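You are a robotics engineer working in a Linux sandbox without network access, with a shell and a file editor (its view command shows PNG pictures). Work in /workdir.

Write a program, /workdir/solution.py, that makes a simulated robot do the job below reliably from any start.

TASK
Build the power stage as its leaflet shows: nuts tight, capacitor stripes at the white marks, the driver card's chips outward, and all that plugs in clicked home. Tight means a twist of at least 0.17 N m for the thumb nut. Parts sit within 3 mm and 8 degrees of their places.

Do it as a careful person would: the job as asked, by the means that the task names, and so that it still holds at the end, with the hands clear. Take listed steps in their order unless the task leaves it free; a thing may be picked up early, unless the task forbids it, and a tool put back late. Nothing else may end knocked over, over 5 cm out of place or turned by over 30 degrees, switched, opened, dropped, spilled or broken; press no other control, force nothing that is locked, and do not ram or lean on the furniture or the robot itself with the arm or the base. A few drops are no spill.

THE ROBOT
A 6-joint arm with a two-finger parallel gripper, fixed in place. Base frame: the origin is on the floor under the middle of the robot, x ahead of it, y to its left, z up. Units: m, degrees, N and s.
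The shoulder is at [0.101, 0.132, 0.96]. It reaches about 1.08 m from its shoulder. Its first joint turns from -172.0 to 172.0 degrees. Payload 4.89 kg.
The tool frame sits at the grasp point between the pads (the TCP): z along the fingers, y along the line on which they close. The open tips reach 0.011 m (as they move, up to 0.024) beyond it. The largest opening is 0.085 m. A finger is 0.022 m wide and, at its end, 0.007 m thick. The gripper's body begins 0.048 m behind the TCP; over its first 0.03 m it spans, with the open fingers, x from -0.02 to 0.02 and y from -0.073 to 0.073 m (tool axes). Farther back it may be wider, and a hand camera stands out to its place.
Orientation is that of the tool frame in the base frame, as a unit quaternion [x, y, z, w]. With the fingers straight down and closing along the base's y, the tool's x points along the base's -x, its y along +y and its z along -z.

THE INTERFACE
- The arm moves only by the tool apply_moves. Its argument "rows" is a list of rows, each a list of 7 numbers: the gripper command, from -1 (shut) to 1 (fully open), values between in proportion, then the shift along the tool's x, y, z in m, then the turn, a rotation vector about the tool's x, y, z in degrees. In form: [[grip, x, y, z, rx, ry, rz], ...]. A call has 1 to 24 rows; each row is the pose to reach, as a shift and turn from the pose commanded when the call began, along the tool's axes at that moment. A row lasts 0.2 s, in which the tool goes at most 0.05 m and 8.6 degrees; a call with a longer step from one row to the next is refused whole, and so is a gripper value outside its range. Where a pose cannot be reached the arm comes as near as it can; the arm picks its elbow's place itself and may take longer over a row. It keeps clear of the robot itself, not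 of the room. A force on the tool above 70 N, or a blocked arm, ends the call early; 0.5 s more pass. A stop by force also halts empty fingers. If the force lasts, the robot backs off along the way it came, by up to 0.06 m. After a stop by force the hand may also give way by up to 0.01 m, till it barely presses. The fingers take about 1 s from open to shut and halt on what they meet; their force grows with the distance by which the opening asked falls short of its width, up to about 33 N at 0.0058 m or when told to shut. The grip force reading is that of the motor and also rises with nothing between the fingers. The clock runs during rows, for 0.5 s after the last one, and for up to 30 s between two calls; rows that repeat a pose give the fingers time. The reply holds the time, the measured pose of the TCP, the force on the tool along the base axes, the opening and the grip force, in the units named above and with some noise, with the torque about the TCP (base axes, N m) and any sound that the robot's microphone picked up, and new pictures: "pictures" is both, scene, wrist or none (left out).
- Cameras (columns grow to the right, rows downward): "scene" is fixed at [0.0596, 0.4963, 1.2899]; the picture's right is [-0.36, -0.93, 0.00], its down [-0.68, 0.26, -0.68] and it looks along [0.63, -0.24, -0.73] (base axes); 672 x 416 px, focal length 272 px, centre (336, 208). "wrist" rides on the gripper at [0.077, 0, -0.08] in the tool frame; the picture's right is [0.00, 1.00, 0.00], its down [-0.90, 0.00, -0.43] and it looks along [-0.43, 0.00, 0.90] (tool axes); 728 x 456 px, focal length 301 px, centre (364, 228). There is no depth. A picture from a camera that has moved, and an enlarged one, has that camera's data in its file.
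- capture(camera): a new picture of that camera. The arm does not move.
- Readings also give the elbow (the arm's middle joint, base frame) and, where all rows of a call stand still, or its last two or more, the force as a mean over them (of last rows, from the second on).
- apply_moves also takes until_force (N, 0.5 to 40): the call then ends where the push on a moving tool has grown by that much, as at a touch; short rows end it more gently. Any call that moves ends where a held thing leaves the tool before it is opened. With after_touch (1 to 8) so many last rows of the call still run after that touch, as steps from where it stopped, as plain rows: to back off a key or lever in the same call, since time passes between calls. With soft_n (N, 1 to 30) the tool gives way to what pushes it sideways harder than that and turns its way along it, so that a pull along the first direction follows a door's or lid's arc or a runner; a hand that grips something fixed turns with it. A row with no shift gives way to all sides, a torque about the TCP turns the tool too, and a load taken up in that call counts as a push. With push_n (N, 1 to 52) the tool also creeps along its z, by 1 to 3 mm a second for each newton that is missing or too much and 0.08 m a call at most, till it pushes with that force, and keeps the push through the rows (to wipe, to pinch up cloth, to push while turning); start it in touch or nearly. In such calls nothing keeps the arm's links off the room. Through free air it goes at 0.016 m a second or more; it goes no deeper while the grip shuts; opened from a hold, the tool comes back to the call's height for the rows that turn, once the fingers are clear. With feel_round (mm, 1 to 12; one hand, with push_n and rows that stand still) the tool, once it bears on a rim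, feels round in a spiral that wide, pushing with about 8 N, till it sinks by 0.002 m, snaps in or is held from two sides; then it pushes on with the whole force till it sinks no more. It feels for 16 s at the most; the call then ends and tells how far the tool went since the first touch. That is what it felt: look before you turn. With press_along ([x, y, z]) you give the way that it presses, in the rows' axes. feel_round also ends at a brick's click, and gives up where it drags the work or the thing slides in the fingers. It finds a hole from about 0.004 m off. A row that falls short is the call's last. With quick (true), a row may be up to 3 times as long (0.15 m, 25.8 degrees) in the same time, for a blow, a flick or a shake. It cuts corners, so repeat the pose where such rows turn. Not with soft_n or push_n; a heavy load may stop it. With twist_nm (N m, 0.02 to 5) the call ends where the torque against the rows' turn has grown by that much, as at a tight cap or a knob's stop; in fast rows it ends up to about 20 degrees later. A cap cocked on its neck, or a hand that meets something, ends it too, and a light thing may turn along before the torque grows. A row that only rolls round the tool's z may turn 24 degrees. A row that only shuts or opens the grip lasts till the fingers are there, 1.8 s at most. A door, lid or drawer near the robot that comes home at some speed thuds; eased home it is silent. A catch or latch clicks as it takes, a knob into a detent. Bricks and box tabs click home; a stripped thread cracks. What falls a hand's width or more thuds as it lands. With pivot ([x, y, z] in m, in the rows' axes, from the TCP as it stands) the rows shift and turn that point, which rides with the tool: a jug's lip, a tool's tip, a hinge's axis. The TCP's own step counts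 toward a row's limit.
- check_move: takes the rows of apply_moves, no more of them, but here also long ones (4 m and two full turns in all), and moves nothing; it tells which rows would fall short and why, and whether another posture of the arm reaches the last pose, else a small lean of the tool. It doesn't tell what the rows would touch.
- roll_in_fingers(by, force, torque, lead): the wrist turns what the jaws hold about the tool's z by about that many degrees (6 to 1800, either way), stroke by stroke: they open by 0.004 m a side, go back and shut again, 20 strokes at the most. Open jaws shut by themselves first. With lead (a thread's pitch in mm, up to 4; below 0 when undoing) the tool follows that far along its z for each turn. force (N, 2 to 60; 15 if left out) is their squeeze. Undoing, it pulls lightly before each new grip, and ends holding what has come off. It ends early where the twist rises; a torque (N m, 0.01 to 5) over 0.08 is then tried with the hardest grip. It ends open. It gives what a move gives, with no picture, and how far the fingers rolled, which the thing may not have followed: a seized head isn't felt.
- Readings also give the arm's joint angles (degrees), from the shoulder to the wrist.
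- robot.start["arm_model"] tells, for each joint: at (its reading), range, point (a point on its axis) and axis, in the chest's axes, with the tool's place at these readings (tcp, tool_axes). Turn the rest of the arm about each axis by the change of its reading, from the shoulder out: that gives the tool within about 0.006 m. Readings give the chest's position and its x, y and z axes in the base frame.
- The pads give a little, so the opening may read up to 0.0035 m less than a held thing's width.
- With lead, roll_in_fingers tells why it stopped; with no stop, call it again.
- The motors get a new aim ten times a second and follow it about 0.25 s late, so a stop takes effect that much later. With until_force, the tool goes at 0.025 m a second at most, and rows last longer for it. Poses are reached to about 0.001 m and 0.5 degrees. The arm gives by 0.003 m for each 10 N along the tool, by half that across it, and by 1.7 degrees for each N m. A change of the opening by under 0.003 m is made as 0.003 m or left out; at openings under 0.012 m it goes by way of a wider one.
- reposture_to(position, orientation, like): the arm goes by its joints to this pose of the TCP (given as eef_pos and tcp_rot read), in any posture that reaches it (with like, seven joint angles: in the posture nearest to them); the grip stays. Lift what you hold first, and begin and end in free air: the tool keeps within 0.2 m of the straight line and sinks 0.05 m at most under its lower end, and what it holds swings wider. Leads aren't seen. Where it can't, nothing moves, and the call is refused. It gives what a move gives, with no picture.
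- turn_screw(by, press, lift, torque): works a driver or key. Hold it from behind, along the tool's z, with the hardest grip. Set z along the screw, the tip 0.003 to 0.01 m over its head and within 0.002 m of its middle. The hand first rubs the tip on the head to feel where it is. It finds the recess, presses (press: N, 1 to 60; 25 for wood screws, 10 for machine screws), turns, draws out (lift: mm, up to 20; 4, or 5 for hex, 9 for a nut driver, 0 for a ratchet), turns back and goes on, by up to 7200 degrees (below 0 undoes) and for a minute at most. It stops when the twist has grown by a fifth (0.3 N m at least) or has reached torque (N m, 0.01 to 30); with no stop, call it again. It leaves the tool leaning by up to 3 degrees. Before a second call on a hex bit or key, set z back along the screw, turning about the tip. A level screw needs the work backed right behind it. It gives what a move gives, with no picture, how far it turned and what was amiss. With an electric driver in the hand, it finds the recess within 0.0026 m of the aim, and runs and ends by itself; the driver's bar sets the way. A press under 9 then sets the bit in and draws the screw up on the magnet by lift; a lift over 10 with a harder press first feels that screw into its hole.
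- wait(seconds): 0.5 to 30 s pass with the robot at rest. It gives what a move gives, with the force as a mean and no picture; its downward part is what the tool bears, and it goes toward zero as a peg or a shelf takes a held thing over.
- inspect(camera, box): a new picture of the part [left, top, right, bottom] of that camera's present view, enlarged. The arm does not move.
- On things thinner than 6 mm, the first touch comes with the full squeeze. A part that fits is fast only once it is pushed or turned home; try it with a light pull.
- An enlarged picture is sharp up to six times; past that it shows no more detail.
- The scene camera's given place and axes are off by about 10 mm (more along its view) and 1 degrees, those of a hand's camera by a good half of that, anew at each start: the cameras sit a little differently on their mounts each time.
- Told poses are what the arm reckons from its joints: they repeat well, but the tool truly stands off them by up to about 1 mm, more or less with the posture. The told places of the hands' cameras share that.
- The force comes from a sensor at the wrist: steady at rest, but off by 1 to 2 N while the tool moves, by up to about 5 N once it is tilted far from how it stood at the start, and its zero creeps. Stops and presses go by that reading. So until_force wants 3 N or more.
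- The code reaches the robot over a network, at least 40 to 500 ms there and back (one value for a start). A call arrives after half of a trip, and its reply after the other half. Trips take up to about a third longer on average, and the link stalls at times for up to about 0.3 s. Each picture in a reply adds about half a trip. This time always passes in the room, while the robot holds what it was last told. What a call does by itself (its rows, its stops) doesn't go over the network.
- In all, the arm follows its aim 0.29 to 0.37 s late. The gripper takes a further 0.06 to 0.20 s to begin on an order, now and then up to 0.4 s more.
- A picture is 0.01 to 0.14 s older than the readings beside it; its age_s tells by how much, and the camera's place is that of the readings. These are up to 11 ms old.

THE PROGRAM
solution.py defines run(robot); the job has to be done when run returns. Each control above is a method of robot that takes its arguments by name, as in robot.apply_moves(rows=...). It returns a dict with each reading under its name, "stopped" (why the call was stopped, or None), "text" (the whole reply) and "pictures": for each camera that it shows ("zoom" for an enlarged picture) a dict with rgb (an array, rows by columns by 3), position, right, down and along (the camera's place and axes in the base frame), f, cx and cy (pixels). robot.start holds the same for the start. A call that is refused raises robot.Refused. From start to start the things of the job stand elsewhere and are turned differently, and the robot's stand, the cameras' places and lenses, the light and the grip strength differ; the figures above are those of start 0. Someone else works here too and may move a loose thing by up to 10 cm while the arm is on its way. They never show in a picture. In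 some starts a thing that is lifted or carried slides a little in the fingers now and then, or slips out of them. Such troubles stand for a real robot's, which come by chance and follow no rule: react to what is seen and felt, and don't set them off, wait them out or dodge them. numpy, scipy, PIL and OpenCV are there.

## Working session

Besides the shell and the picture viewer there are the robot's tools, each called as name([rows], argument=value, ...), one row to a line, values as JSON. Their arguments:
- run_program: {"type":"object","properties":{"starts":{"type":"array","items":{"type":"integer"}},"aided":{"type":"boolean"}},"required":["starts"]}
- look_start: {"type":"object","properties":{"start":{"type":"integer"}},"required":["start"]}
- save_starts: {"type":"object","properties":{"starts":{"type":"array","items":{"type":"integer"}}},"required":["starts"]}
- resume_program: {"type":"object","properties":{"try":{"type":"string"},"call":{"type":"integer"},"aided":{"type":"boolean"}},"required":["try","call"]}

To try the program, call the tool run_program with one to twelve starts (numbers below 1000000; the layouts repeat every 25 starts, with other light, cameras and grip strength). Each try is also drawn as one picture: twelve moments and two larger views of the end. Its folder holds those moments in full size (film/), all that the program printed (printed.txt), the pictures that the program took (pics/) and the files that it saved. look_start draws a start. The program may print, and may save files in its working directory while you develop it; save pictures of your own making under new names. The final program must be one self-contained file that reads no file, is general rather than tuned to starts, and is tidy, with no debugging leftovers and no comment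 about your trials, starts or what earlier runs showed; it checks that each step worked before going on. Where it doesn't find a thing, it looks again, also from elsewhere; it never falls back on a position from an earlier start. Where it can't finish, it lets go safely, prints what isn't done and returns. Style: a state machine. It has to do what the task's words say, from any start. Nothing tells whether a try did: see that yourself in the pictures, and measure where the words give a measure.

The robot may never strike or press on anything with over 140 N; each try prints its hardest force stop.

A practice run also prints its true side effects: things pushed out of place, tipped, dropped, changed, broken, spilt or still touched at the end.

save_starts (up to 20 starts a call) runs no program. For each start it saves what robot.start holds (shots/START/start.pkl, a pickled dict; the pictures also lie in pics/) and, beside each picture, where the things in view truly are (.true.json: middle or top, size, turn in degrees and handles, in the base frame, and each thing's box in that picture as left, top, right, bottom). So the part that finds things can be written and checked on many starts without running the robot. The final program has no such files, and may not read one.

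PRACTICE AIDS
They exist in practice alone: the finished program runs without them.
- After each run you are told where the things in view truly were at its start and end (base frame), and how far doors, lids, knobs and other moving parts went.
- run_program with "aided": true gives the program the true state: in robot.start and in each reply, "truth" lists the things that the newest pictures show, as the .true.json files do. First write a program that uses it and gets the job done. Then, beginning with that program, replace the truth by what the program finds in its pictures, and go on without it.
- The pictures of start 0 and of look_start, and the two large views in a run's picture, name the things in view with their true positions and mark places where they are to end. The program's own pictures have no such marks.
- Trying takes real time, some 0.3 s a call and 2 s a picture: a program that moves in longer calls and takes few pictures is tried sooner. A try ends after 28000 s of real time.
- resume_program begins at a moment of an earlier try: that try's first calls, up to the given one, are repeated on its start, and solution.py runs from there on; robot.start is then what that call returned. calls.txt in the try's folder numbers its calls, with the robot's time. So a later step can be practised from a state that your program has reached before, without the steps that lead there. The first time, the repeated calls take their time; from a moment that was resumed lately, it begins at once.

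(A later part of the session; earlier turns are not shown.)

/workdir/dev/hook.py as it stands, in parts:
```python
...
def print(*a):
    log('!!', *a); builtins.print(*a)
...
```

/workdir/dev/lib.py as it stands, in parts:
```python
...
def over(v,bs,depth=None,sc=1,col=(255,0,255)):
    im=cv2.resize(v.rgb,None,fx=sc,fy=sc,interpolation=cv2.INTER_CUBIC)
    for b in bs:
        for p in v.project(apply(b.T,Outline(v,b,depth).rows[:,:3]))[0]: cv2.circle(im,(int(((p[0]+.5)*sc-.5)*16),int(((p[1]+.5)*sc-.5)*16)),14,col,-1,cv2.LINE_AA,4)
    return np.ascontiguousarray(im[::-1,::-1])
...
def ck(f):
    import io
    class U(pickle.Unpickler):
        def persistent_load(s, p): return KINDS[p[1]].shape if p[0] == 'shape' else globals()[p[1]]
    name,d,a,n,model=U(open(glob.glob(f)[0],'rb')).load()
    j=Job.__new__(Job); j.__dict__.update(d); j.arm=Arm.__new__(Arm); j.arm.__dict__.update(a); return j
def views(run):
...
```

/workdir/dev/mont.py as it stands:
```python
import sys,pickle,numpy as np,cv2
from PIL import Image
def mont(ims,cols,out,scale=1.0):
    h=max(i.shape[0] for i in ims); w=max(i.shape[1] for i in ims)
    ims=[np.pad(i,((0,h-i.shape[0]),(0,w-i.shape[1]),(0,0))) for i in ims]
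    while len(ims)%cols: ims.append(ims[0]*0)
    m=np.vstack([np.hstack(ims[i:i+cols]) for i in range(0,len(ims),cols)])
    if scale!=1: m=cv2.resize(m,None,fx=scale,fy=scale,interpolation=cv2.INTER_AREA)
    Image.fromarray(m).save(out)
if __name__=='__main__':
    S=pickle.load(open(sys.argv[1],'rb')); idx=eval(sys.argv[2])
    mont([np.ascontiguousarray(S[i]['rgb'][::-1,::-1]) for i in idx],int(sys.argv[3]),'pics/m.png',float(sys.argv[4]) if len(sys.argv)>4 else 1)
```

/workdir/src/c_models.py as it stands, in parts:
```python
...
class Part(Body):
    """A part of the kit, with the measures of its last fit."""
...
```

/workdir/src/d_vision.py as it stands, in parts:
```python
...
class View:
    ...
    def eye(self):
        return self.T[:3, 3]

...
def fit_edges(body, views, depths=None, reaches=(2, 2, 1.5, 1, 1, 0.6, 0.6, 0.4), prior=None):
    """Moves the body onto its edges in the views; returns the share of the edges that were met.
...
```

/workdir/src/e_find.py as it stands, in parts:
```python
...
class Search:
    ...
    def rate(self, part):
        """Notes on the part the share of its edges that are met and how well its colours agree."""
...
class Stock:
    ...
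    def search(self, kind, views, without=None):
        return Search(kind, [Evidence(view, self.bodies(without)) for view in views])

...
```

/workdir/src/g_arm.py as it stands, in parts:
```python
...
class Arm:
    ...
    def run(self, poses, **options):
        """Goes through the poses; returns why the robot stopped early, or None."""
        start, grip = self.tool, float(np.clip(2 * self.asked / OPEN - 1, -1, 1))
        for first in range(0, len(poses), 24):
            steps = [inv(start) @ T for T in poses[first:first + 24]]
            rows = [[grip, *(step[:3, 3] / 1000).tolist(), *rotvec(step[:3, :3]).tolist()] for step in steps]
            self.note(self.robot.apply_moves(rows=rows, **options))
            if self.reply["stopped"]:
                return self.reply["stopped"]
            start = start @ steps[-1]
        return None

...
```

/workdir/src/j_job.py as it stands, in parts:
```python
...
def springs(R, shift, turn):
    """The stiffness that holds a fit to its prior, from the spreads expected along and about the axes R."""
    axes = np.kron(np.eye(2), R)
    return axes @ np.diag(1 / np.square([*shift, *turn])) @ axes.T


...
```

```bash
cd /workdir/runs/016_start0; du -sh .; grep -c moved log.txt; grep -v -E "until_force': 7|CHOOSE|CHECK|settle x1|roll_in" log.txt | sed "s/apply_moves //; s/: the force on the tool changed by as much//" | cut -c1-220 > /tmp/l.txt; head -62 /tmp/l.txt; echo ...; tail -42 /tmp/l.txt
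```

```text
832M	.
734
#204 t904 LOCATE nut
   nut [ -14.88 -126.56    9.75] tilt 76.6 e0.97 c2.81 -> w24.3 o38 19>60 cost 81 goal [-45.  40.  53.]
#208 t911 GRASP nut
   w25.0 held [ 0.29 -0.16 -0.06] r[-0.35  0.3  -0.15] at [ -15.21 -126.57    9.75]
#215 t925 INSERT nut
   sight #217 moved [-0.08 -0.34  0.6 ] r[-0.12  0.28  0.2 ] e0.88 chassis [0. 0. 0.]
   sight #219 moved [ 0.05 -0.2   0.06] r[ 0.04 -0.04 -0.08] e0.54 chassis [0. 0. 0.]
   settle x3 err [0.16 0.44 0.39] 0.34
   #223 {'until_force': 6} p[-47.44  21.7  105.18] F[ 2.55 -2.12  3.  ] w24.8 stopped in row 9 a 
   let go at [-45.11  41.07  58.47] r[ 0.27 -0.11 75.17]
#225 t944 TIGHTEN nut
#236 t1132 LOCATE red bar
   red bar [ 115.16 -125.04   16.03] tilt 1.8 e0.90 c2.59 -> w24 o38 2>0 cost 8 goal [-45.   12.   75.2]
#240 t1138 GRASP red bar
   w24.0 held [-0.17  0.04 -0.33] r[ 0.08 -0.27 -0.25] at [ 115.25 -124.45   16.01]
#248 t1157 INSERT red bar
   sight #251 moved [ 0.77 -0.22 -0.08] r[ 0.27 -3.5   0.3 ] e0.96 chassis [-0.18 -1.14  0.04]
   sight #253 moved [-0.37 -0.24 -0.39] r[ 0.18 -0.23  0.09] e0.96 chassis [-0.1  -0.92  0.05]
   settle x3 err [0.69 0.   0.41] 0.18
   #257 {'until_force': 6} p[-75.5   12.52 108.78] F[-0.35 -0.5   1.1 ] w23.9 stopped in row 12  
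   #258 {'until_force': 28} p[-75.85  12.31 107.38] F[-2.04 -5.17 23.3 ] w23.9  {'heard': 'snap'}
   let go at [-45.56  10.95  75.3 ] r[ 0.21 -0.1  -0.06]
#260 t1183 LOCATE blue bar
   blue bar [ 115.1  -169.71   15.98] tilt 1.5 e0.93 c2.59 -> w24 o38 2>0 cost 8 goal [-45.  -12.   75.2]
#264 t1190 GRASP blue bar
   w24.0 held [-0.79  0.27  0.82] r[ 0.47  0.08 -0.49] at [ 115.35 -169.38   15.99]
#271 t1205 INSERT blue bar
   sight #274 moved [ 0.25 -0.26 -0.37] r[ 0.41 -3.35  0.12] e0.86 chassis [-0.2  -0.95  0.07]
   sight #276 moved [ 0.07 -0.23 -0.05] r[0.08 0.16 0.3 ] e0.88 chassis [-0.   -0.92  0.03]
   settle x3 err [ 0.35 -0.1   0.35] 0.51
   #280 {'until_force': 6} p[-75.24 -12.58 110.28] F[-0.35 -0.21  0.4 ] w23.9 stopped in row 12  
   #281 {'until_force': 28} p[-75.52 -12.44 108.58] F[-2.68 -4.53 24.4 ] w23.9  {'heard': 'snap'}
   let go at [-45.51 -12.79  75.18] r[ 0.41  0.   -0.02]
#283 t1231 LOCATE capacitor
   capacitor [ 251.73 -110.45   17.71] tilt 90.0 e0.95 c2.20 -> w35 o49 30>60 cost 39 goal [ 255.09 -105.05    0.  ]
#287 t1239 GRASP capacitor
   w34.0 held [ 0.82  0.08 -0.5 ] r[0.07 0.1  0.07] at [ 251.57 -110.24   17.71]
#294 t1255 SET_DOWN capacitor
   sight #296 moved [-0.92 -0.48  1.46] r[ 0.32  0.05 -0.28] e0.89 chassis [0. 0. 0.]
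   #298 {'until_force': 4} p[244.68 -96.54  44.88] F[0.7  2.69 2.  ] w34.0 stopped in row 6 a 
   let go at [ 255.32 -105.45    0.9 ] r[ -0.09   0.52 149.67]
#300 t1267 LOCATE capacitor
   capacitor [ 254.28 -104.98   25.32] tilt 0.3 e0.98 c2.63 -> w35 o49 0>0 cost 0 goal [73. 48. 18.]
#304 t1274 GRASP capacitor
   w34.0 held [0.14 0.11 0.04] r[ 0.13 -0.26 -0.42] at [ 254.48 -104.75   25.3 ]
#311 t1290 INSERT capacitor
   sight #314 moved [ 0.12 -0.7  -0.35] r[ 0.16 -0.42  0.05] e0.92 chassis [-0.38 -0.57  0.14]
   sight #316 moved [-0.31 -0.   -0.03] r[ 0.   -0.02  0.05] e0.90 chassis [-0.41 -0.46  0.04]
   settle x3 err [-0.26 -0.01  0.35] 0.32
   #320 {'until_force': 6} p[71.65 47.88 70.18] F[-1.27 -0.29  1.2 ] w34.4 stopped in row 9 a 
   #321 {'until_force': 28} p[71.09 47.31 68.88] F[-4.44 -7.57 23.5 ] w34.4  {'heard': 'snap'}
   let go at [71.6  47.33 18.3 ] r[0.09 0.04 0.05]
#323 t1316 LOCATE capacitor
   capacitor [ 326.65 -189.87   17.33] tilt 89.0 e0.96 c2.68 -> w35 o49 29>60 cost 41 goal [ 329.9 -165.     0. ]
#327 t1323 GRASP capacitor
!! The capacitor has moved.
#329 t1329 LOCATE capacitor
   capacitor [ 326.5  -190.1    17.48] tilt 89.0 e0.94 c2.74 -> w35 o49 29>60 cost 41 goal [ 329.9 -165.     0. ]
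#333 t1338 GRASP capacitor
!! The capacitor has moved.
#336 t1347 LOCATE capacitor
   capacitor [ 326.93 -189.88   17.09] tilt 89.0 e0.96 c2.74 -> w35 o49 29>60 cost 41 goal [ 329.9 -165.     0. ]
...
   #5371 {'until_force': 6} p[71.89  0.36 69.58] F[-1.56  0.14  0.7 ] w34.9 stopped in row 9 a 
   #5372 {'until_force': 28} p[71.39  0.15 68.38] F[-5.92 -8.07 24.6 ] w34.9  {'heard': 'snap'}
   let go at [71.76 -0.37 18.67] r[-0.07  0.    0.13]
#5374 t14121 LOCATE capacitor
   capacitor [404.54 -31.71  17.92] tilt 89.9 e0.93 c2.44 -> w35 o49 30>60 cost 43 goal [ 330.09 -120.03    0.  ]
#5378 t14128 GRASP capacitor
   w34.0 held [ 0.05 -0.09 -0.3 ] r[-0.16 -0.02  0.01] at [404.53 -31.94  17.86]
#5385 t14141 SET_DOWN capacitor
   sight #5387 moved [ 0.27 -0.66  1.3 ] r[-0.3  -0.03  0.37] e0.89 chassis [0. 0. 0.]
   #5389 {'until_force': 4} p[ 319.02 -111.31   45.08] F[-0.01  2.97  2.4 ] w34.0 stopped in row 6 a 
   let go at [ 330.25 -119.67    1.4 ] r[ -0.02  -0.02 160.  ]
#5391 t14153 LOCATE capacitor
   capacitor [ 328.97 -118.95   25.43] tilt 0.3 e0.95 c2.34 -> w35 o49 0>0 cost 0 goal [ 73. -48.  18.]
#5395 t14160 GRASP capacitor
   w35.0 held [ 0.15  0.1  -0.57] r[ 0.11  0.16 -0.48] at [ 329.16 -118.74   25.4 ]
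#5402 t14176 INSERT capacitor
   sight #5405 moved [-0.69 -0.54 -0.38] r[ 0.13 -0.45  0.01] e0.90 chassis [-0.31 -0.6   0.06]
   sight #5407 moved [ 0.01 -0.03 -0.08] r[-0.03 -0.09  0.02] e0.92 chassis [-0.24 -0.47  0.13]
   settle x3 err [-0.07  0.61 -0.14] 0.14
   #5411 {'until_force': 6} p[ 71.7  -48.86  69.78] F[-1.77  0.07  1.  ] w34.9 stopped in row 9 a 
   #5412 {'until_force': 28} p[ 71.49 -48.93  68.38] F[-6.07 -8.21 26.2 ] w34.9  {'heard': 'snap'}
   let go at [ 71.9  -48.55  18.48] r[0.1  0.02 0.08]
#5414 t14202 LOCATE relay
   relay [ 407.12 -105.98   11.19] tilt 89.6 e0.95 c2.78 -> w28 o42 20>70 cost 48 goal [ 375. -150.    0.]
#5418 t14209 GRASP relay
   w28.0 held [-0.47  0.22 -0.37] r[0.28 0.35 0.26] at [ 407.29 -105.91   11.19]
#5425 t14226 SET_DOWN relay
   sight #5427 moved [-0.77 -0.47  1.15] r[ 0.06 -0.98 -0.01] e0.87 chassis [0. 0. 0.]
   #5429 {'until_force': 4} p[ 360.44 -137.75   28.98] F[-0.08  3.04  2.7 ] w28.0 stopped in row 6 a 
   let go at [ 374.96 -149.99    1.29] r[  -0.15   -0.46 -130.42]
#5431 t14238 LOCATE relay
   relay [ 373.7  -149.54   15.78] tilt 0.4 e0.96 c2.56 -> w28 o42 0>0 cost 0 goal [143. -10.  18.]
#5435 t14246 GRASP relay
   w28.0 held [0.62 0.07 0.3 ] r[ 0.11 -0.09 -0.1 ] at [ 373.46 -148.99   15.76]
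#5442 t14259 INSERT relay
   sight #5444 moved [ 0.41 -0.75 -0.51] r[-0.07 -0.24  0.02] e0.87 chassis [-0.24 -0.21  0.13]
   sight #5446 moved [-0.02  0.1   0.05] r[-0.11 -0.03  0.11] e0.87 chassis [-0.29 -0.39  0.11]
   settle x3 err [ 0.06 -0.48  0.04] 0.40
   #5450 {'until_force': 6} p[141.84  -9.76  61.18] F[-0.71 -0.28  0.7 ] w28.0 stopped in row 6 a 
!! INSERT: the relay does not go in
#5450 t14274 RECOVER relay
#5450 t14274 FINISH relay
```

```bash
cd /workdir; cat > /tmp/a.py <<'EOF'
exec(open('/workdir/dev/lib.py').read())
V=views('016'); j=ck('runs/016_start0/ck0327.pkl'); v=V[329]; part=j.part
s=j.stock.search(part.kind,[v],part); seen=Part(part.kind,part.T); s.rate(seen); print(seen.edges,seen.colour,seen.area/seen.shape.least_area)
fit_edges(seen,[v],s.depths,prior=(part.T,springs(np.eye(3),(1,1,.2),(.1,.1,.2)))); s.rate(seen); print(seen.edges,seen.colour,seen.area/seen.shape.least_area,seen.sunk,seen.centre-part.centre)
ims=[over(v,[seen]),np.array(Image.open('runs/016_start0/o5446.jpg')),np.array(Image.open('runs/016_start0/o0253.jpg')),np.array(Image.open('runs/016_start0/o0219.jpg'))]
mont(ims,2,'pics/m.png')
EOF
python3 /tmp/a.py
```

```text
0.7261333465576172 0.008160414797906416 1.2243931
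0.8095661401748657 0.16771182238901375 1.2234566 False [ 0.183 -0.863  0.094]
```

View /workdir/pics/m.png

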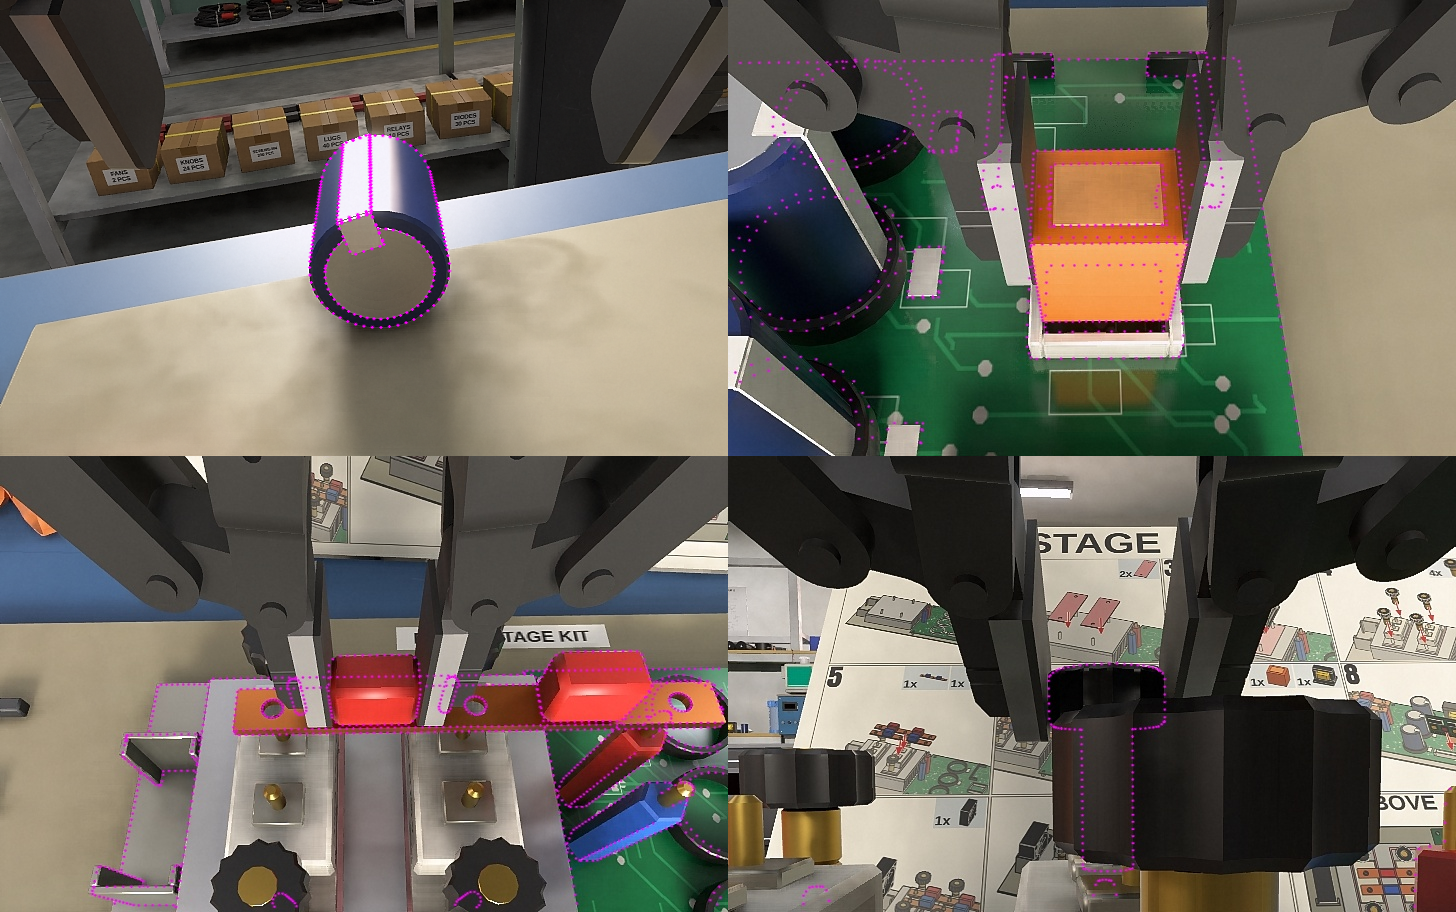

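```bash
cd /workdir && ls && wc -l src/*.py dev/*.py && cat mk.py && cat dev/hook.py && cat src/a_geom.py src/b_shapes.py
```

```text
dev
mk.py
ov.py
pics
runs
shots
solution.py
src
start0
   131 src/a_geom.py
   168 src/b_shapes.py
   158 src/c_models.py
   176 src/d_vision.py
   288 src/e_find.py
    81 src/f_hand.py
   157 src/g_arm.py
    49 src/h_eyes.py
   208 src/i_plan.py
   273 src/j_job.py
    43 dev/ba.py
    21 dev/e1.py
    23 dev/e2.py
    24 dev/e3.py
    58 dev/exlib.py
    56 dev/fit0.py
    25 dev/fitparts.py
    95 dev/hook.py
    50 dev/lib.py
    12 dev/mont.py
    19 dev/ortho.py
    14 dev/t_cal.py
    23 dev/t_col.py
    33 dev/t_col2.py
    26 dev/t_find.py
    22 dev/t_plan.py
    18 dev/t_relay.py
    19 dev/t_stock.py
  2270 total
"""mk.py [final] [ck=runs/x/ck0123.pkl] [stop=expr] [patch=code] [extra=file]"""
import sys,glob,base64
a=dict(x.split('=',1) if '=' in x else (x,1) for x in sys.argv[1:])
s=''.join(open(f).read() for f in sorted(glob.glob('/workdir/src/*.py')))
if 'final' not in a:
    s+=f"\nRESUME={base64.b64encode(open(a['ck'],'rb').read()) if 'ck' in a else None!r}\nSTOP={a.get('stop')!r}\nPATCH={a.get('patch')!r}\nVERBOSE={'v' in a}\n"+open('/workdir/dev/hook.py').read()
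    if 'extra' in a: s+='\n'+open(a['extra']).read()
compile(s,'solution.py','exec'); open('/workdir/solution.py','w').write(s)


# ======== development hooks
import pickle, time, os, builtins, traceback
np.set_printoptions(suppress=True, linewidth=200, precision=2)
_log = open('log.txt', 'w', buffering=1)
def log(*a): builtins.print(*a, file=_log)
def print(*a):
    log('!!', *a); builtins.print(*a)
class Proxy:
    def __init__(s, r): s.r, s.start, s.Refused, s.n, s.arm = r, r.start, r.Refused, 0, None
    def __getattr__(s, name):
        def call(**k):
            s.n += 1
            out = getattr(s.r, name)(**k)
            if name not in ('inspect', 'capture') and s.arm is not None:
                opts = {a: b for a, b in k.items() if a != 'rows'}
                extra = {a: b for a, b in out.items() if not a.startswith('stopped') and a not in ('stopped','text','t','eef_pos','tcp_rot','contact_force','mean force','wrist_torque','grip_width','gripper_force','joint angles','elbow','pictures','chest position','chest axes','truth',"joints allow a turn about the tool's z of")}
                p = apply(inv(s.arm.station), np.array(out['eef_pos']) * 1000)
                if opts or out['stopped'] or extra or np.linalg.norm(out['contact_force']) > 6:
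                    log(f"   #{s.n} {name} {opts} p{p} F{s.arm.station[:3,:3].T @ out['contact_force']} w{out['grip_width']*1000:.1f} {(out['stopped'] or '')[:60]} {extra or ''}")
                if name == 'roll_in_fingers' and VERBOSE: log(out['wrist_torque'], out['text'].split('1.0]]')[-1])
            return out
        return call
def _over(v, bs, name, depth=None):
    im = v.rgb.copy()
    for b in bs:
        for p in v.project(apply(b.T, Outline(v, b, depth).rows[:, :3]))[0]:
            cv2.circle(im, (int(p[0] * 16), int(p[1] * 16)), 10, (255, 0, 255), -1, cv2.LINE_AA, 4)
    cv2.imwrite(name, np.ascontiguousarray(im[::-1, ::-1, ::-1]))
def _pp(T): return f"{T[:3,3]} r{rotvec(T[:3,:3])}"
_picture = Arm.picture
def picture(s, *a, **k):
    v = _picture(s, *a, **k); s.last = v; v.n = s.robot.n
    with open('views.pkl', 'ab') as f: pickle.dump(dict(n=v.n, f=v.f, pr=v.principal, T=v.T, tool=s.tool, w=s.opening), f)
    return v
Arm.picture = picture
_sight = Job.sight
def sight(s, *a):
    before = s.held.T.copy(); o = _sight(s, *a); d = s.held.T @ inv(before)
    log(f"   sight #{s.arm.last.n} moved {apply(s.held.T, s.held.shape.middle) - apply(before, s.held.shape.middle)} r{rotvec(d[:3,:3])} e{s.held.edges:.2f} chassis {o}")
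    _over(s.arm.last, [Body(s.held.shape, s.arm.tool @ s.held.T)] + ([Body(CHASSIS.shape, pose(o))] if s.move.seated else []), f'o{s.arm.last.n:04d}.jpg')
    return o
Job.sight = sight
_letgo = Job.let_go
def let_go(s, *a):
    if s.held is not None: log('   let go at', _pp(s.arm.tool @ s.held.T))
    return _letgo(s, *a)
Job.let_go = let_go
_settle = Arm.settle
def settle(s, T, *a):
    n = s.robot.n; _settle(s, T, *a); log(f'   settle x{s.robot.n - n} err {s.tool[:3,3] - T[:3,3]} {gap(s.tool, T)[1]:.2f}')
Arm.settle = settle
def _dump(j, state):
    d = {k: v for k, v in j.__dict__.items() if k not in ('robot', 'arm')}; d['views'] = []
    a = {k: v for k, v in j.arm.__dict__.items() if k not in ('robot', 'reply', 'last')}
    shapes = {id(k.shape): n for n, k in KINDS.items()}
    class P(pickle.Pickler):
        def persistent_id(s, o):
            if isinstance(o, Shape): return ('shape', shapes[id(o)])
            if isinstance(o, type) and globals().get(o.__name__) is o and o.__module__ == __name__: return ('class', o.__name__)
    with open(f'ck{j.robot.n:04d}.pkl', 'wb') as f: P(f).dump((state.name, d, a, j.robot.n, j.robot.start['arm_model']))
def _load(data):
    import io
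    class U(pickle.Unpickler):
        def persistent_load(s, p): return KINDS[p[1]].shape if p[0] == 'shape' else globals()[p[1]]
    return U(io.BytesIO(data)).load()
_step = Job.step
def step(s, state):
    if state.name not in ('FIND_BENCH', 'CALIBRATE'):
        try: _dump(s, state)
        except Exception as e: log('dump failed', e)
    log(f"#{s.robot.n} t{s.arm.reply.get('t', 0):.0f} {state.name} {s.seat.kind if s.seat else ''}")
    if STOP and s.seat and eval(STOP): return None
    nxt = _step(s, state)
    if state.name == 'CALIBRATE': log('   station', s.arm.station.tolist(), 'mount', _pp(s.arm.mount))
    if state.name == 'SURVEY': log('   ', '; '.join(f'{p.kind} {p.centre.round()} {angle(p.T[:3,2],Z):.0f}' for p in s.stock.loose), [k for k in KINDS if s.stock.missing(k)])
    if state.name == 'LOCATE' and s.part and s.move:
        p, m = s.part, s.move
        log(f'   {p.kind} {p.centre} tilt {angle(p.T[:3,2],Z):.1f} e{p.edges:.2f} c{p.colour:.2f} -> w{m.grip.hold.width} o{m.opening:.0f} {slant(p.T@m.grip.T):.0f}>{slant(m.goal@m.grip.T):.0f} cost {m.cost:.0f} goal {m.goal[:3,3]}')
    if state.name == 'GRASP' and s.held: log(f'   w{s.arm.opening} held {_pp(s.held.T @ s.move.grip.T)} at {s.part.centre}')
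    return nxt
Job.step = step
def run(robot):
    r = Proxy(robot); state = State.FIND_BENCH
    if RESUME:
        import base64
        name, d, a, r.n, model = _load(base64.b64decode(RESUME))
        j = Job.__new__(Job); j.__dict__.update(d); j.robot = r; j.arm = Arm.__new__(Arm); j.arm.__dict__.update(a); j.arm.robot = r; j.arm.reply = robot.start
        r.start = dict(robot.start, arm_model=model); state = State[name]
        if PATCH: exec(PATCH, globals(), dict(j=j))
    else: j = Job(r)
    r.arm = j.arm
    try: j.run(state)
    except Exception: print(traceback.format_exc())
from dataclasses import dataclass
from enum import Enum, auto
from functools import cached_property, lru_cache

import numpy as np
import cv2
from scipy import ndimage, optimize
from scipy.spatial import ConvexHull, cKDTree
from scipy.spatial.transform import Rotation

# Lengths are in mm and angles in degrees throughout; the robot's metres are converted at the interface.
X, Y, Z = np.eye(3)


# ---------------------------------------------------------------- poses

def unit(v):
    v = np.asarray(v, float)
    return v / np.maximum(np.linalg.norm(v, axis=-1, keepdims=True), 1e-12)


def rot(axis, degrees):
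    return Rotation.from_rotvec(unit(axis) * degrees, degrees=True).as_matrix()


def rotvec(R):
    return Rotation.from_matrix(R).as_rotvec(degrees=True)


def pose(p=(0, 0, 0), R=np.eye(3)):
    T = np.eye(4)
    T[:3, :3], T[:3, 3] = R, p
    return T


def twist(x):
    """The pose for a shift x[:3] and a rotation vector x[3:]."""
    return pose(x[:3], Rotation.from_rotvec(x[3:], degrees=True).as_matrix())


def inv(T):
    return pose(-T[:3, :3].T @ T[:3, 3], T[:3, :3].T)


def apply(T, points):
    return np.asarray(points, float) @ T[:3, :3].T + T[:3, 3]


def shifted(T, by):
    return pose(T[:3, 3] + by, T[:3, :3])


def frame(y, z):
    """The rotation with this z axis and its y axis as near as may be to y."""
    z = unit(z)
    x = unit(np.cross(y, z))
    return np.column_stack([x, np.cross(z, x), z])


def angle(a, b):
    return float(np.degrees(np.arccos(np.clip(unit(a) @ unit(b), -1, 1))))


def gap(A, B):
    """Distance and turn between two poses."""
    return np.linalg.norm(A[:3, 3] - B[:3, 3]), np.linalg.norm(rotvec(A[:3, :3].T @ B[:3, :3]))


def heading(v):
    return float(np.degrees(np.arctan2(v[1], v[0])))


def wrap(a):
    return (a + 180) % 360 - 180


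def blend(A, B, share):
    turn = rotvec(A[:3, :3].T @ B[:3, :3])
    return pose(A[:3, 3] + share * (B[:3, 3] - A[:3, 3]), A[:3, :3] @ twist(np.r_[0, 0, 0, turn * share])[:3, :3])


# ---------------------------------------------------------------- kinematics

class Kinematics:
    """Closed-form kinematics of the six-joint arm in its elbow-up, wrist-down posture (base frame)."""

    def __init__(self, start):
        model = start["arm_model"]
        points = np.array(model["point"]) * 1000
        side = np.array(model["axis"][1])
        flat = lambda v: np.linalg.norm(v - (v @ side) * side)
        self.origin = points[0] + np.array(start["chest position"]) * 1000
        self.upper, self.fore = flat(points[3] - points[1]), flat(points[4] - points[3])
        self.offset = (points[6] - points[0]) @ side
        self.link = np.linalg.norm(points[6] - points[5] - ((points[6] - points[5]) @ model["axis"][6]) * np.array(model["axis"][6]))
        self.hand = (np.array(model["tcp"]) * 1000 - points[5]) @ model["axis"][6]
        self.limits = np.delete(np.array(model["range"]), 2, axis=0)

    def orientation(self, q):
        return rot(Z, q[0]) @ rot(Y, q[1] + q[2] - q[3]) @ rot(X, 90 - q[4]) @ rot(Y, 180) @ rot(Z, q[5])

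    def forward(self, q):
        R, plane = self.orientation(q), rot(Z, q[0])
        lean = [rot(Y, a) for a in (q[1], q[1] + q[2], q[1] + q[2] - q[3])]
        wrist = self.upper * lean[0][:, 2] + self.fore * lean[1][:, 2] + self.link * lean[2][:, 0] + self.offset * Y
        return pose(self.origin + plane @ wrist + self.hand * R[:, 2], R)

    def solve(self, T):
        """Joint angles and the places of shoulder, elbow and wrist joints, or None out of reach."""
        tool = T[:3, 2]
        wrist = T[:3, 3] - self.hand * tool - self.origin
        radius = np.hypot(wrist[0], wrist[1])
        if radius < self.offset + 100:
            return None
        pan = np.arctan2(wrist[1], wrist[0]) - np.arcsin(self.offset / radius)
        out, side = np.array([np.cos(pan), np.sin(pan), 0]), np.array([-np.sin(pan), np.cos(pan), 0])
        link = unit((tool @ out) * Z - tool[2] * out)
        bend = wrist - self.link * link
        r, h = bend @ out, bend[2]
        cosine = (r * r + h * h - self.upper ** 2 - self.fore ** 2) / (2 * self.upper * self.fore)
        if abs(cosine) >= 1:
            return None
        elbow = np.arccos(cosine)
        lift = np.arctan2(r, h) - np.arctan2(self.fore * np.sin(elbow), self.upper + self.fore * cosine)
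        pitch = np.arctan2(-link[2], link @ out)
        across = np.array([link[1] * tool[2] - link[2] * tool[1], link[2] * tool[0] - link[0] * tool[2],
                           link[0] * tool[1] - link[1] * tool[0]])
        roll = np.arctan2(T[:3, 0] @ across, -(T[:3, 0] @ link))
        q = np.degrees([pan, lift, elbow, lift + elbow - pitch, np.arccos(np.clip(tool @ side, -1, 1)), roll])
        knee = self.upper * (np.sin(lift) * out + np.cos(lift) * Z)
        return q, self.origin + np.array([knee, bend - self.offset * side, bend, wrist])


# ---------------------------------------------------------------- shapes

def sphere_points(count):
    k = np.arange(count) + 0.5
    z, turn = 1 - 2 * k / count, np.pi * (1 + 5 ** 0.5) * k
    return np.column_stack([np.sqrt(1 - z * z) * np.cos(turn), np.sqrt(1 - z * z) * np.sin(turn), z])


DIRECTIONS = sphere_points(200)

# Each colour as it looks beside the kitting board: red, green, blue, the spread of its shading, and its sheen.
COLOURS = {"other": (128, 128, 128, 0.5, 0), "board": (144, 137, 114, 0.19, 3), "table": (69, 97, 130, 0.19, 11),
           "metal": (138, 138, 134, 0.33, 25), "green": (25, 92, 53, 0.31, 34), "red": (140, 39, 31, 0.33, 15),
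           "blue": (43, 85, 175, 0.27, 16), "brass": (144, 117, 49, 0.37, 20), "white": (228, 228, 218, 0.28, 7),
           "black": (40, 40, 39, 0.4, 22), "pink": (228, 164, 167, 0.13, 7), "copper": (145, 78, 36, 0.36, 16),
           "navy": (35, 47, 92, 0.28, 30), "orange": (208, 101, 24, 0.21, 19), "yellow": (226, 190, 20, 0.31, 21)}
COLOUR_INDEX = {name: i for i, name in enumerate(COLOURS)}


class Solid:
    """A convex piece of one colour. A piece that is not drawn only hides and obstructs."""

    def __init__(self, points, colour, drawn=True):
        self.points, self.colour, self.drawn = np.array(points, float), colour, drawn
        self.hull = ConvexHull(self.points)
        self.planes = np.unique(self.hull.equations.round(4) + 0.0, axis=0)

    def moved(self, T):
        return Solid(apply(T, self.points), self.colour, self.drawn)

    def edges(self, step):
        """Rows of point, tangent and the two face normals along the edges."""
        rows, normals = [], self.hull.equations[:, :3]
        for i, (corners, beside) in enumerate(zip(self.hull.simplices, self.hull.neighbors)):
            for k, j in enumerate(beside):
                if j > i and normals[i] @ normals[j] < 0.999:
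                    a, b = self.points[np.delete(corners, k)]
                    count = max(1, round(np.linalg.norm(b - a) / step))
                    rows += [np.r_[a + (b - a) * (n + 0.5) / count, unit(b - a), normals[i], normals[j]] for n in range(count)]
        return rows

    def surface(self, area, rng):
        """Rows of point and normal, one for so much area."""
        a, b, c = self.points[self.hull.simplices].transpose(1, 0, 2)
        total = np.cumsum(np.linalg.norm(np.cross(b - a, c - a), axis=1) / 2)
        face = np.searchsorted(total, np.arange(area / 2, total[-1], area))
        s, t = np.sqrt(rng.random((len(face), 1))), (np.arange(len(face))[:, None] * 0.618034) % 1
        return np.hstack([a[face] * (1 - s) + s * (b[face] * (1 - t) + c[face] * t), self.hull.equations[face, :3]])


def box(xs, ys, zs, colour, bevel=0.0, drawn=True):
    low, high = np.array([sorted(r) if np.ndim(r) else (-r, r) for r in (xs, ys, zs)], float).T
    signs = np.array([(i, j, k) for i in (-1, 1) for j in (-1, 1) for k in (-1, 1)])
    cuts = bevel * (1 - np.eye(3)) if bevel else np.zeros((1, 3))
    return Solid(np.vstack([(low + high) / 2 + signs * ((high - low) / 2 - cut) for cut in cuts]), colour, drawn)


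def lathe(profile, colour, at=(0, 0), sides=24, drawn=True):
    """A piece turned about z from (radius, z) pairs."""
    turn = np.arange(sides) * 2 * np.pi / sides
    return Solid([(at[0] + r * np.cos(a), at[1] + r * np.sin(a), z) for r, z in profile for a in turn], colour, drawn)


def circle(centre, radius, count=20):
    """Edge rows of a hole's or rim's outline in a face that looks up."""
    turn = (np.arange(count) + 0.5) * 2 * np.pi / count
    return [np.r_[np.array(centre) + radius * np.array([c, s, 0]), -s, c, 0, Z, Z] for c, s in zip(np.cos(turn), np.sin(turn))]


class Shape:
    """A rigid thing made of solids, with samples of its edges and of its surface."""

    def __init__(self, solids, lines=(), step=2.0):
        self.solids, self.step = solids, step
        self.planes = np.vstack([s.planes for s in solids])
        self.first = np.cumsum([0] + [len(s.planes) for s in solids[:-1]])
        corners = np.vstack([s.points for s in solids])
        self.corners = corners[ConvexHull(corners).vertices]
        self.middle = (corners.min(0) + corners.max(0)) / 2
        self.radius = np.linalg.norm(corners - self.middle, axis=1).max()
        half = np.ptp(corners, axis=0) / 2
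        self.levers = np.sqrt((half ** 2).sum() - half ** 2)
        self.lines = list(lines)

    def distance(self, points):
        """How far outside the points lie (a lower bound near corners); below 0 inside."""
        return np.maximum.reduceat(points @ self.planes[:, :3].T + self.planes[:, 3], self.first, axis=1).min(1)

    def hides(self, points, eye):
        """Whether the shape lies between each point and the eye."""
        near = points @ self.planes[:, :3].T + self.planes[:, 3]
        rise = (self.planes[:, :3] @ eye + self.planes[:, 3]) - near
        share = -near / np.where(np.abs(rise) < 1e-9, 1e-9, rise)
        enter = np.maximum.reduceat(np.where(rise < 0, share, 0), self.first, axis=1)
        leave = np.minimum.reduceat(np.where(rise >= 0, share, 1), self.first, axis=1)
        return (np.maximum(enter, 0) + 0.002 < np.minimum(leave, 1)).any(1)

    @cached_property
    def edges(self):
        """Edge rows, and the solid that each belongs to (-1 for lines on a face)."""
        groups = [s.edges(self.step) if s.drawn else [] for s in self.solids]
        owner = np.array([i for i, rows in enumerate(groups) for _ in rows] + [-1] * len(self.lines))
        rows = np.array(sum(groups, []) + self.lines)
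        outside = self.distance(rows[:, :3] + 0.05 * (rows[:, 6:9] + rows[:, 9:])) > -0.1
        return rows[outside], owner[outside]

    @cached_property
    def skin(self):
        """Surface points, their normals and colours, and the area that each stands for."""
        rng = np.random.default_rng(0)
        whole, parts = sum(s.hull.area for s in self.solids), []
        for s in self.solids:
            area = min(whole / 900, s.hull.area / 36)
            parts += [np.r_[row, COLOUR_INDEX[s.colour], area] for row in s.surface(area, rng)]
        rows = np.array(parts)
        rows = rng.permutation(rows[self.distance(rows[:, :3] + 0.06 * rows[:, 3:6]) > 0]).astype(np.float32)
        return rows[:, :3], rows[:, 3:6], rows[:, 6].astype(int), rows[:, 7]

    @cached_property
    def cloud(self):
        """Points that outline the shape as an obstacle."""
        points = np.vstack([self.edges[0][:, :3], self.skin[0], self.corners])
        return points[np.unique((points / 2.5).round(), axis=0, return_index=True)[1]]

    @cached_property
    def exposure(self):
        """The area that each surface point shows toward each of DIRECTIONS."""
        points, normals, _, area = self.skin
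        lifted = points + 0.1 * normals
        return np.array([area * np.maximum(normals @ d, 0) * ~self.hides(lifted, self.middle + 200 * d)
                         for d in DIRECTIONS], np.float32)

    @cached_property
    def least_area(self):
        """An area that the shape shows from nearly every side."""
        return float(np.percentile(self.exposure.sum(1), 15))


class Body:
    """A shape at a pose."""

    def __init__(self, shape, T):
        self.shape, self.T = shape, T

    @property
    def centre(self):
        return apply(self.T, self.shape.middle)

    @property
    def bottom(self):
        return apply(self.T, self.shape.corners)[:, 2].min()

    @property
    def top(self):
        return apply(self.T, self.shape.corners)[:, 2].max()

    def distance(self, points):
        return self.shape.distance(apply(inv(self.T), points))

    def hides(self, points, eye):
        rays = unit(points - eye)
        near = np.linalg.norm(np.cross(rays, self.centre - eye), axis=1) < self.shape.radius
        hidden, back = np.zeros(len(points), bool), inv(self.T)
        if near.any():
            hidden[near] = self.shape.hides(apply(back, points[near]), apply(back, eye))
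        return hidden
```

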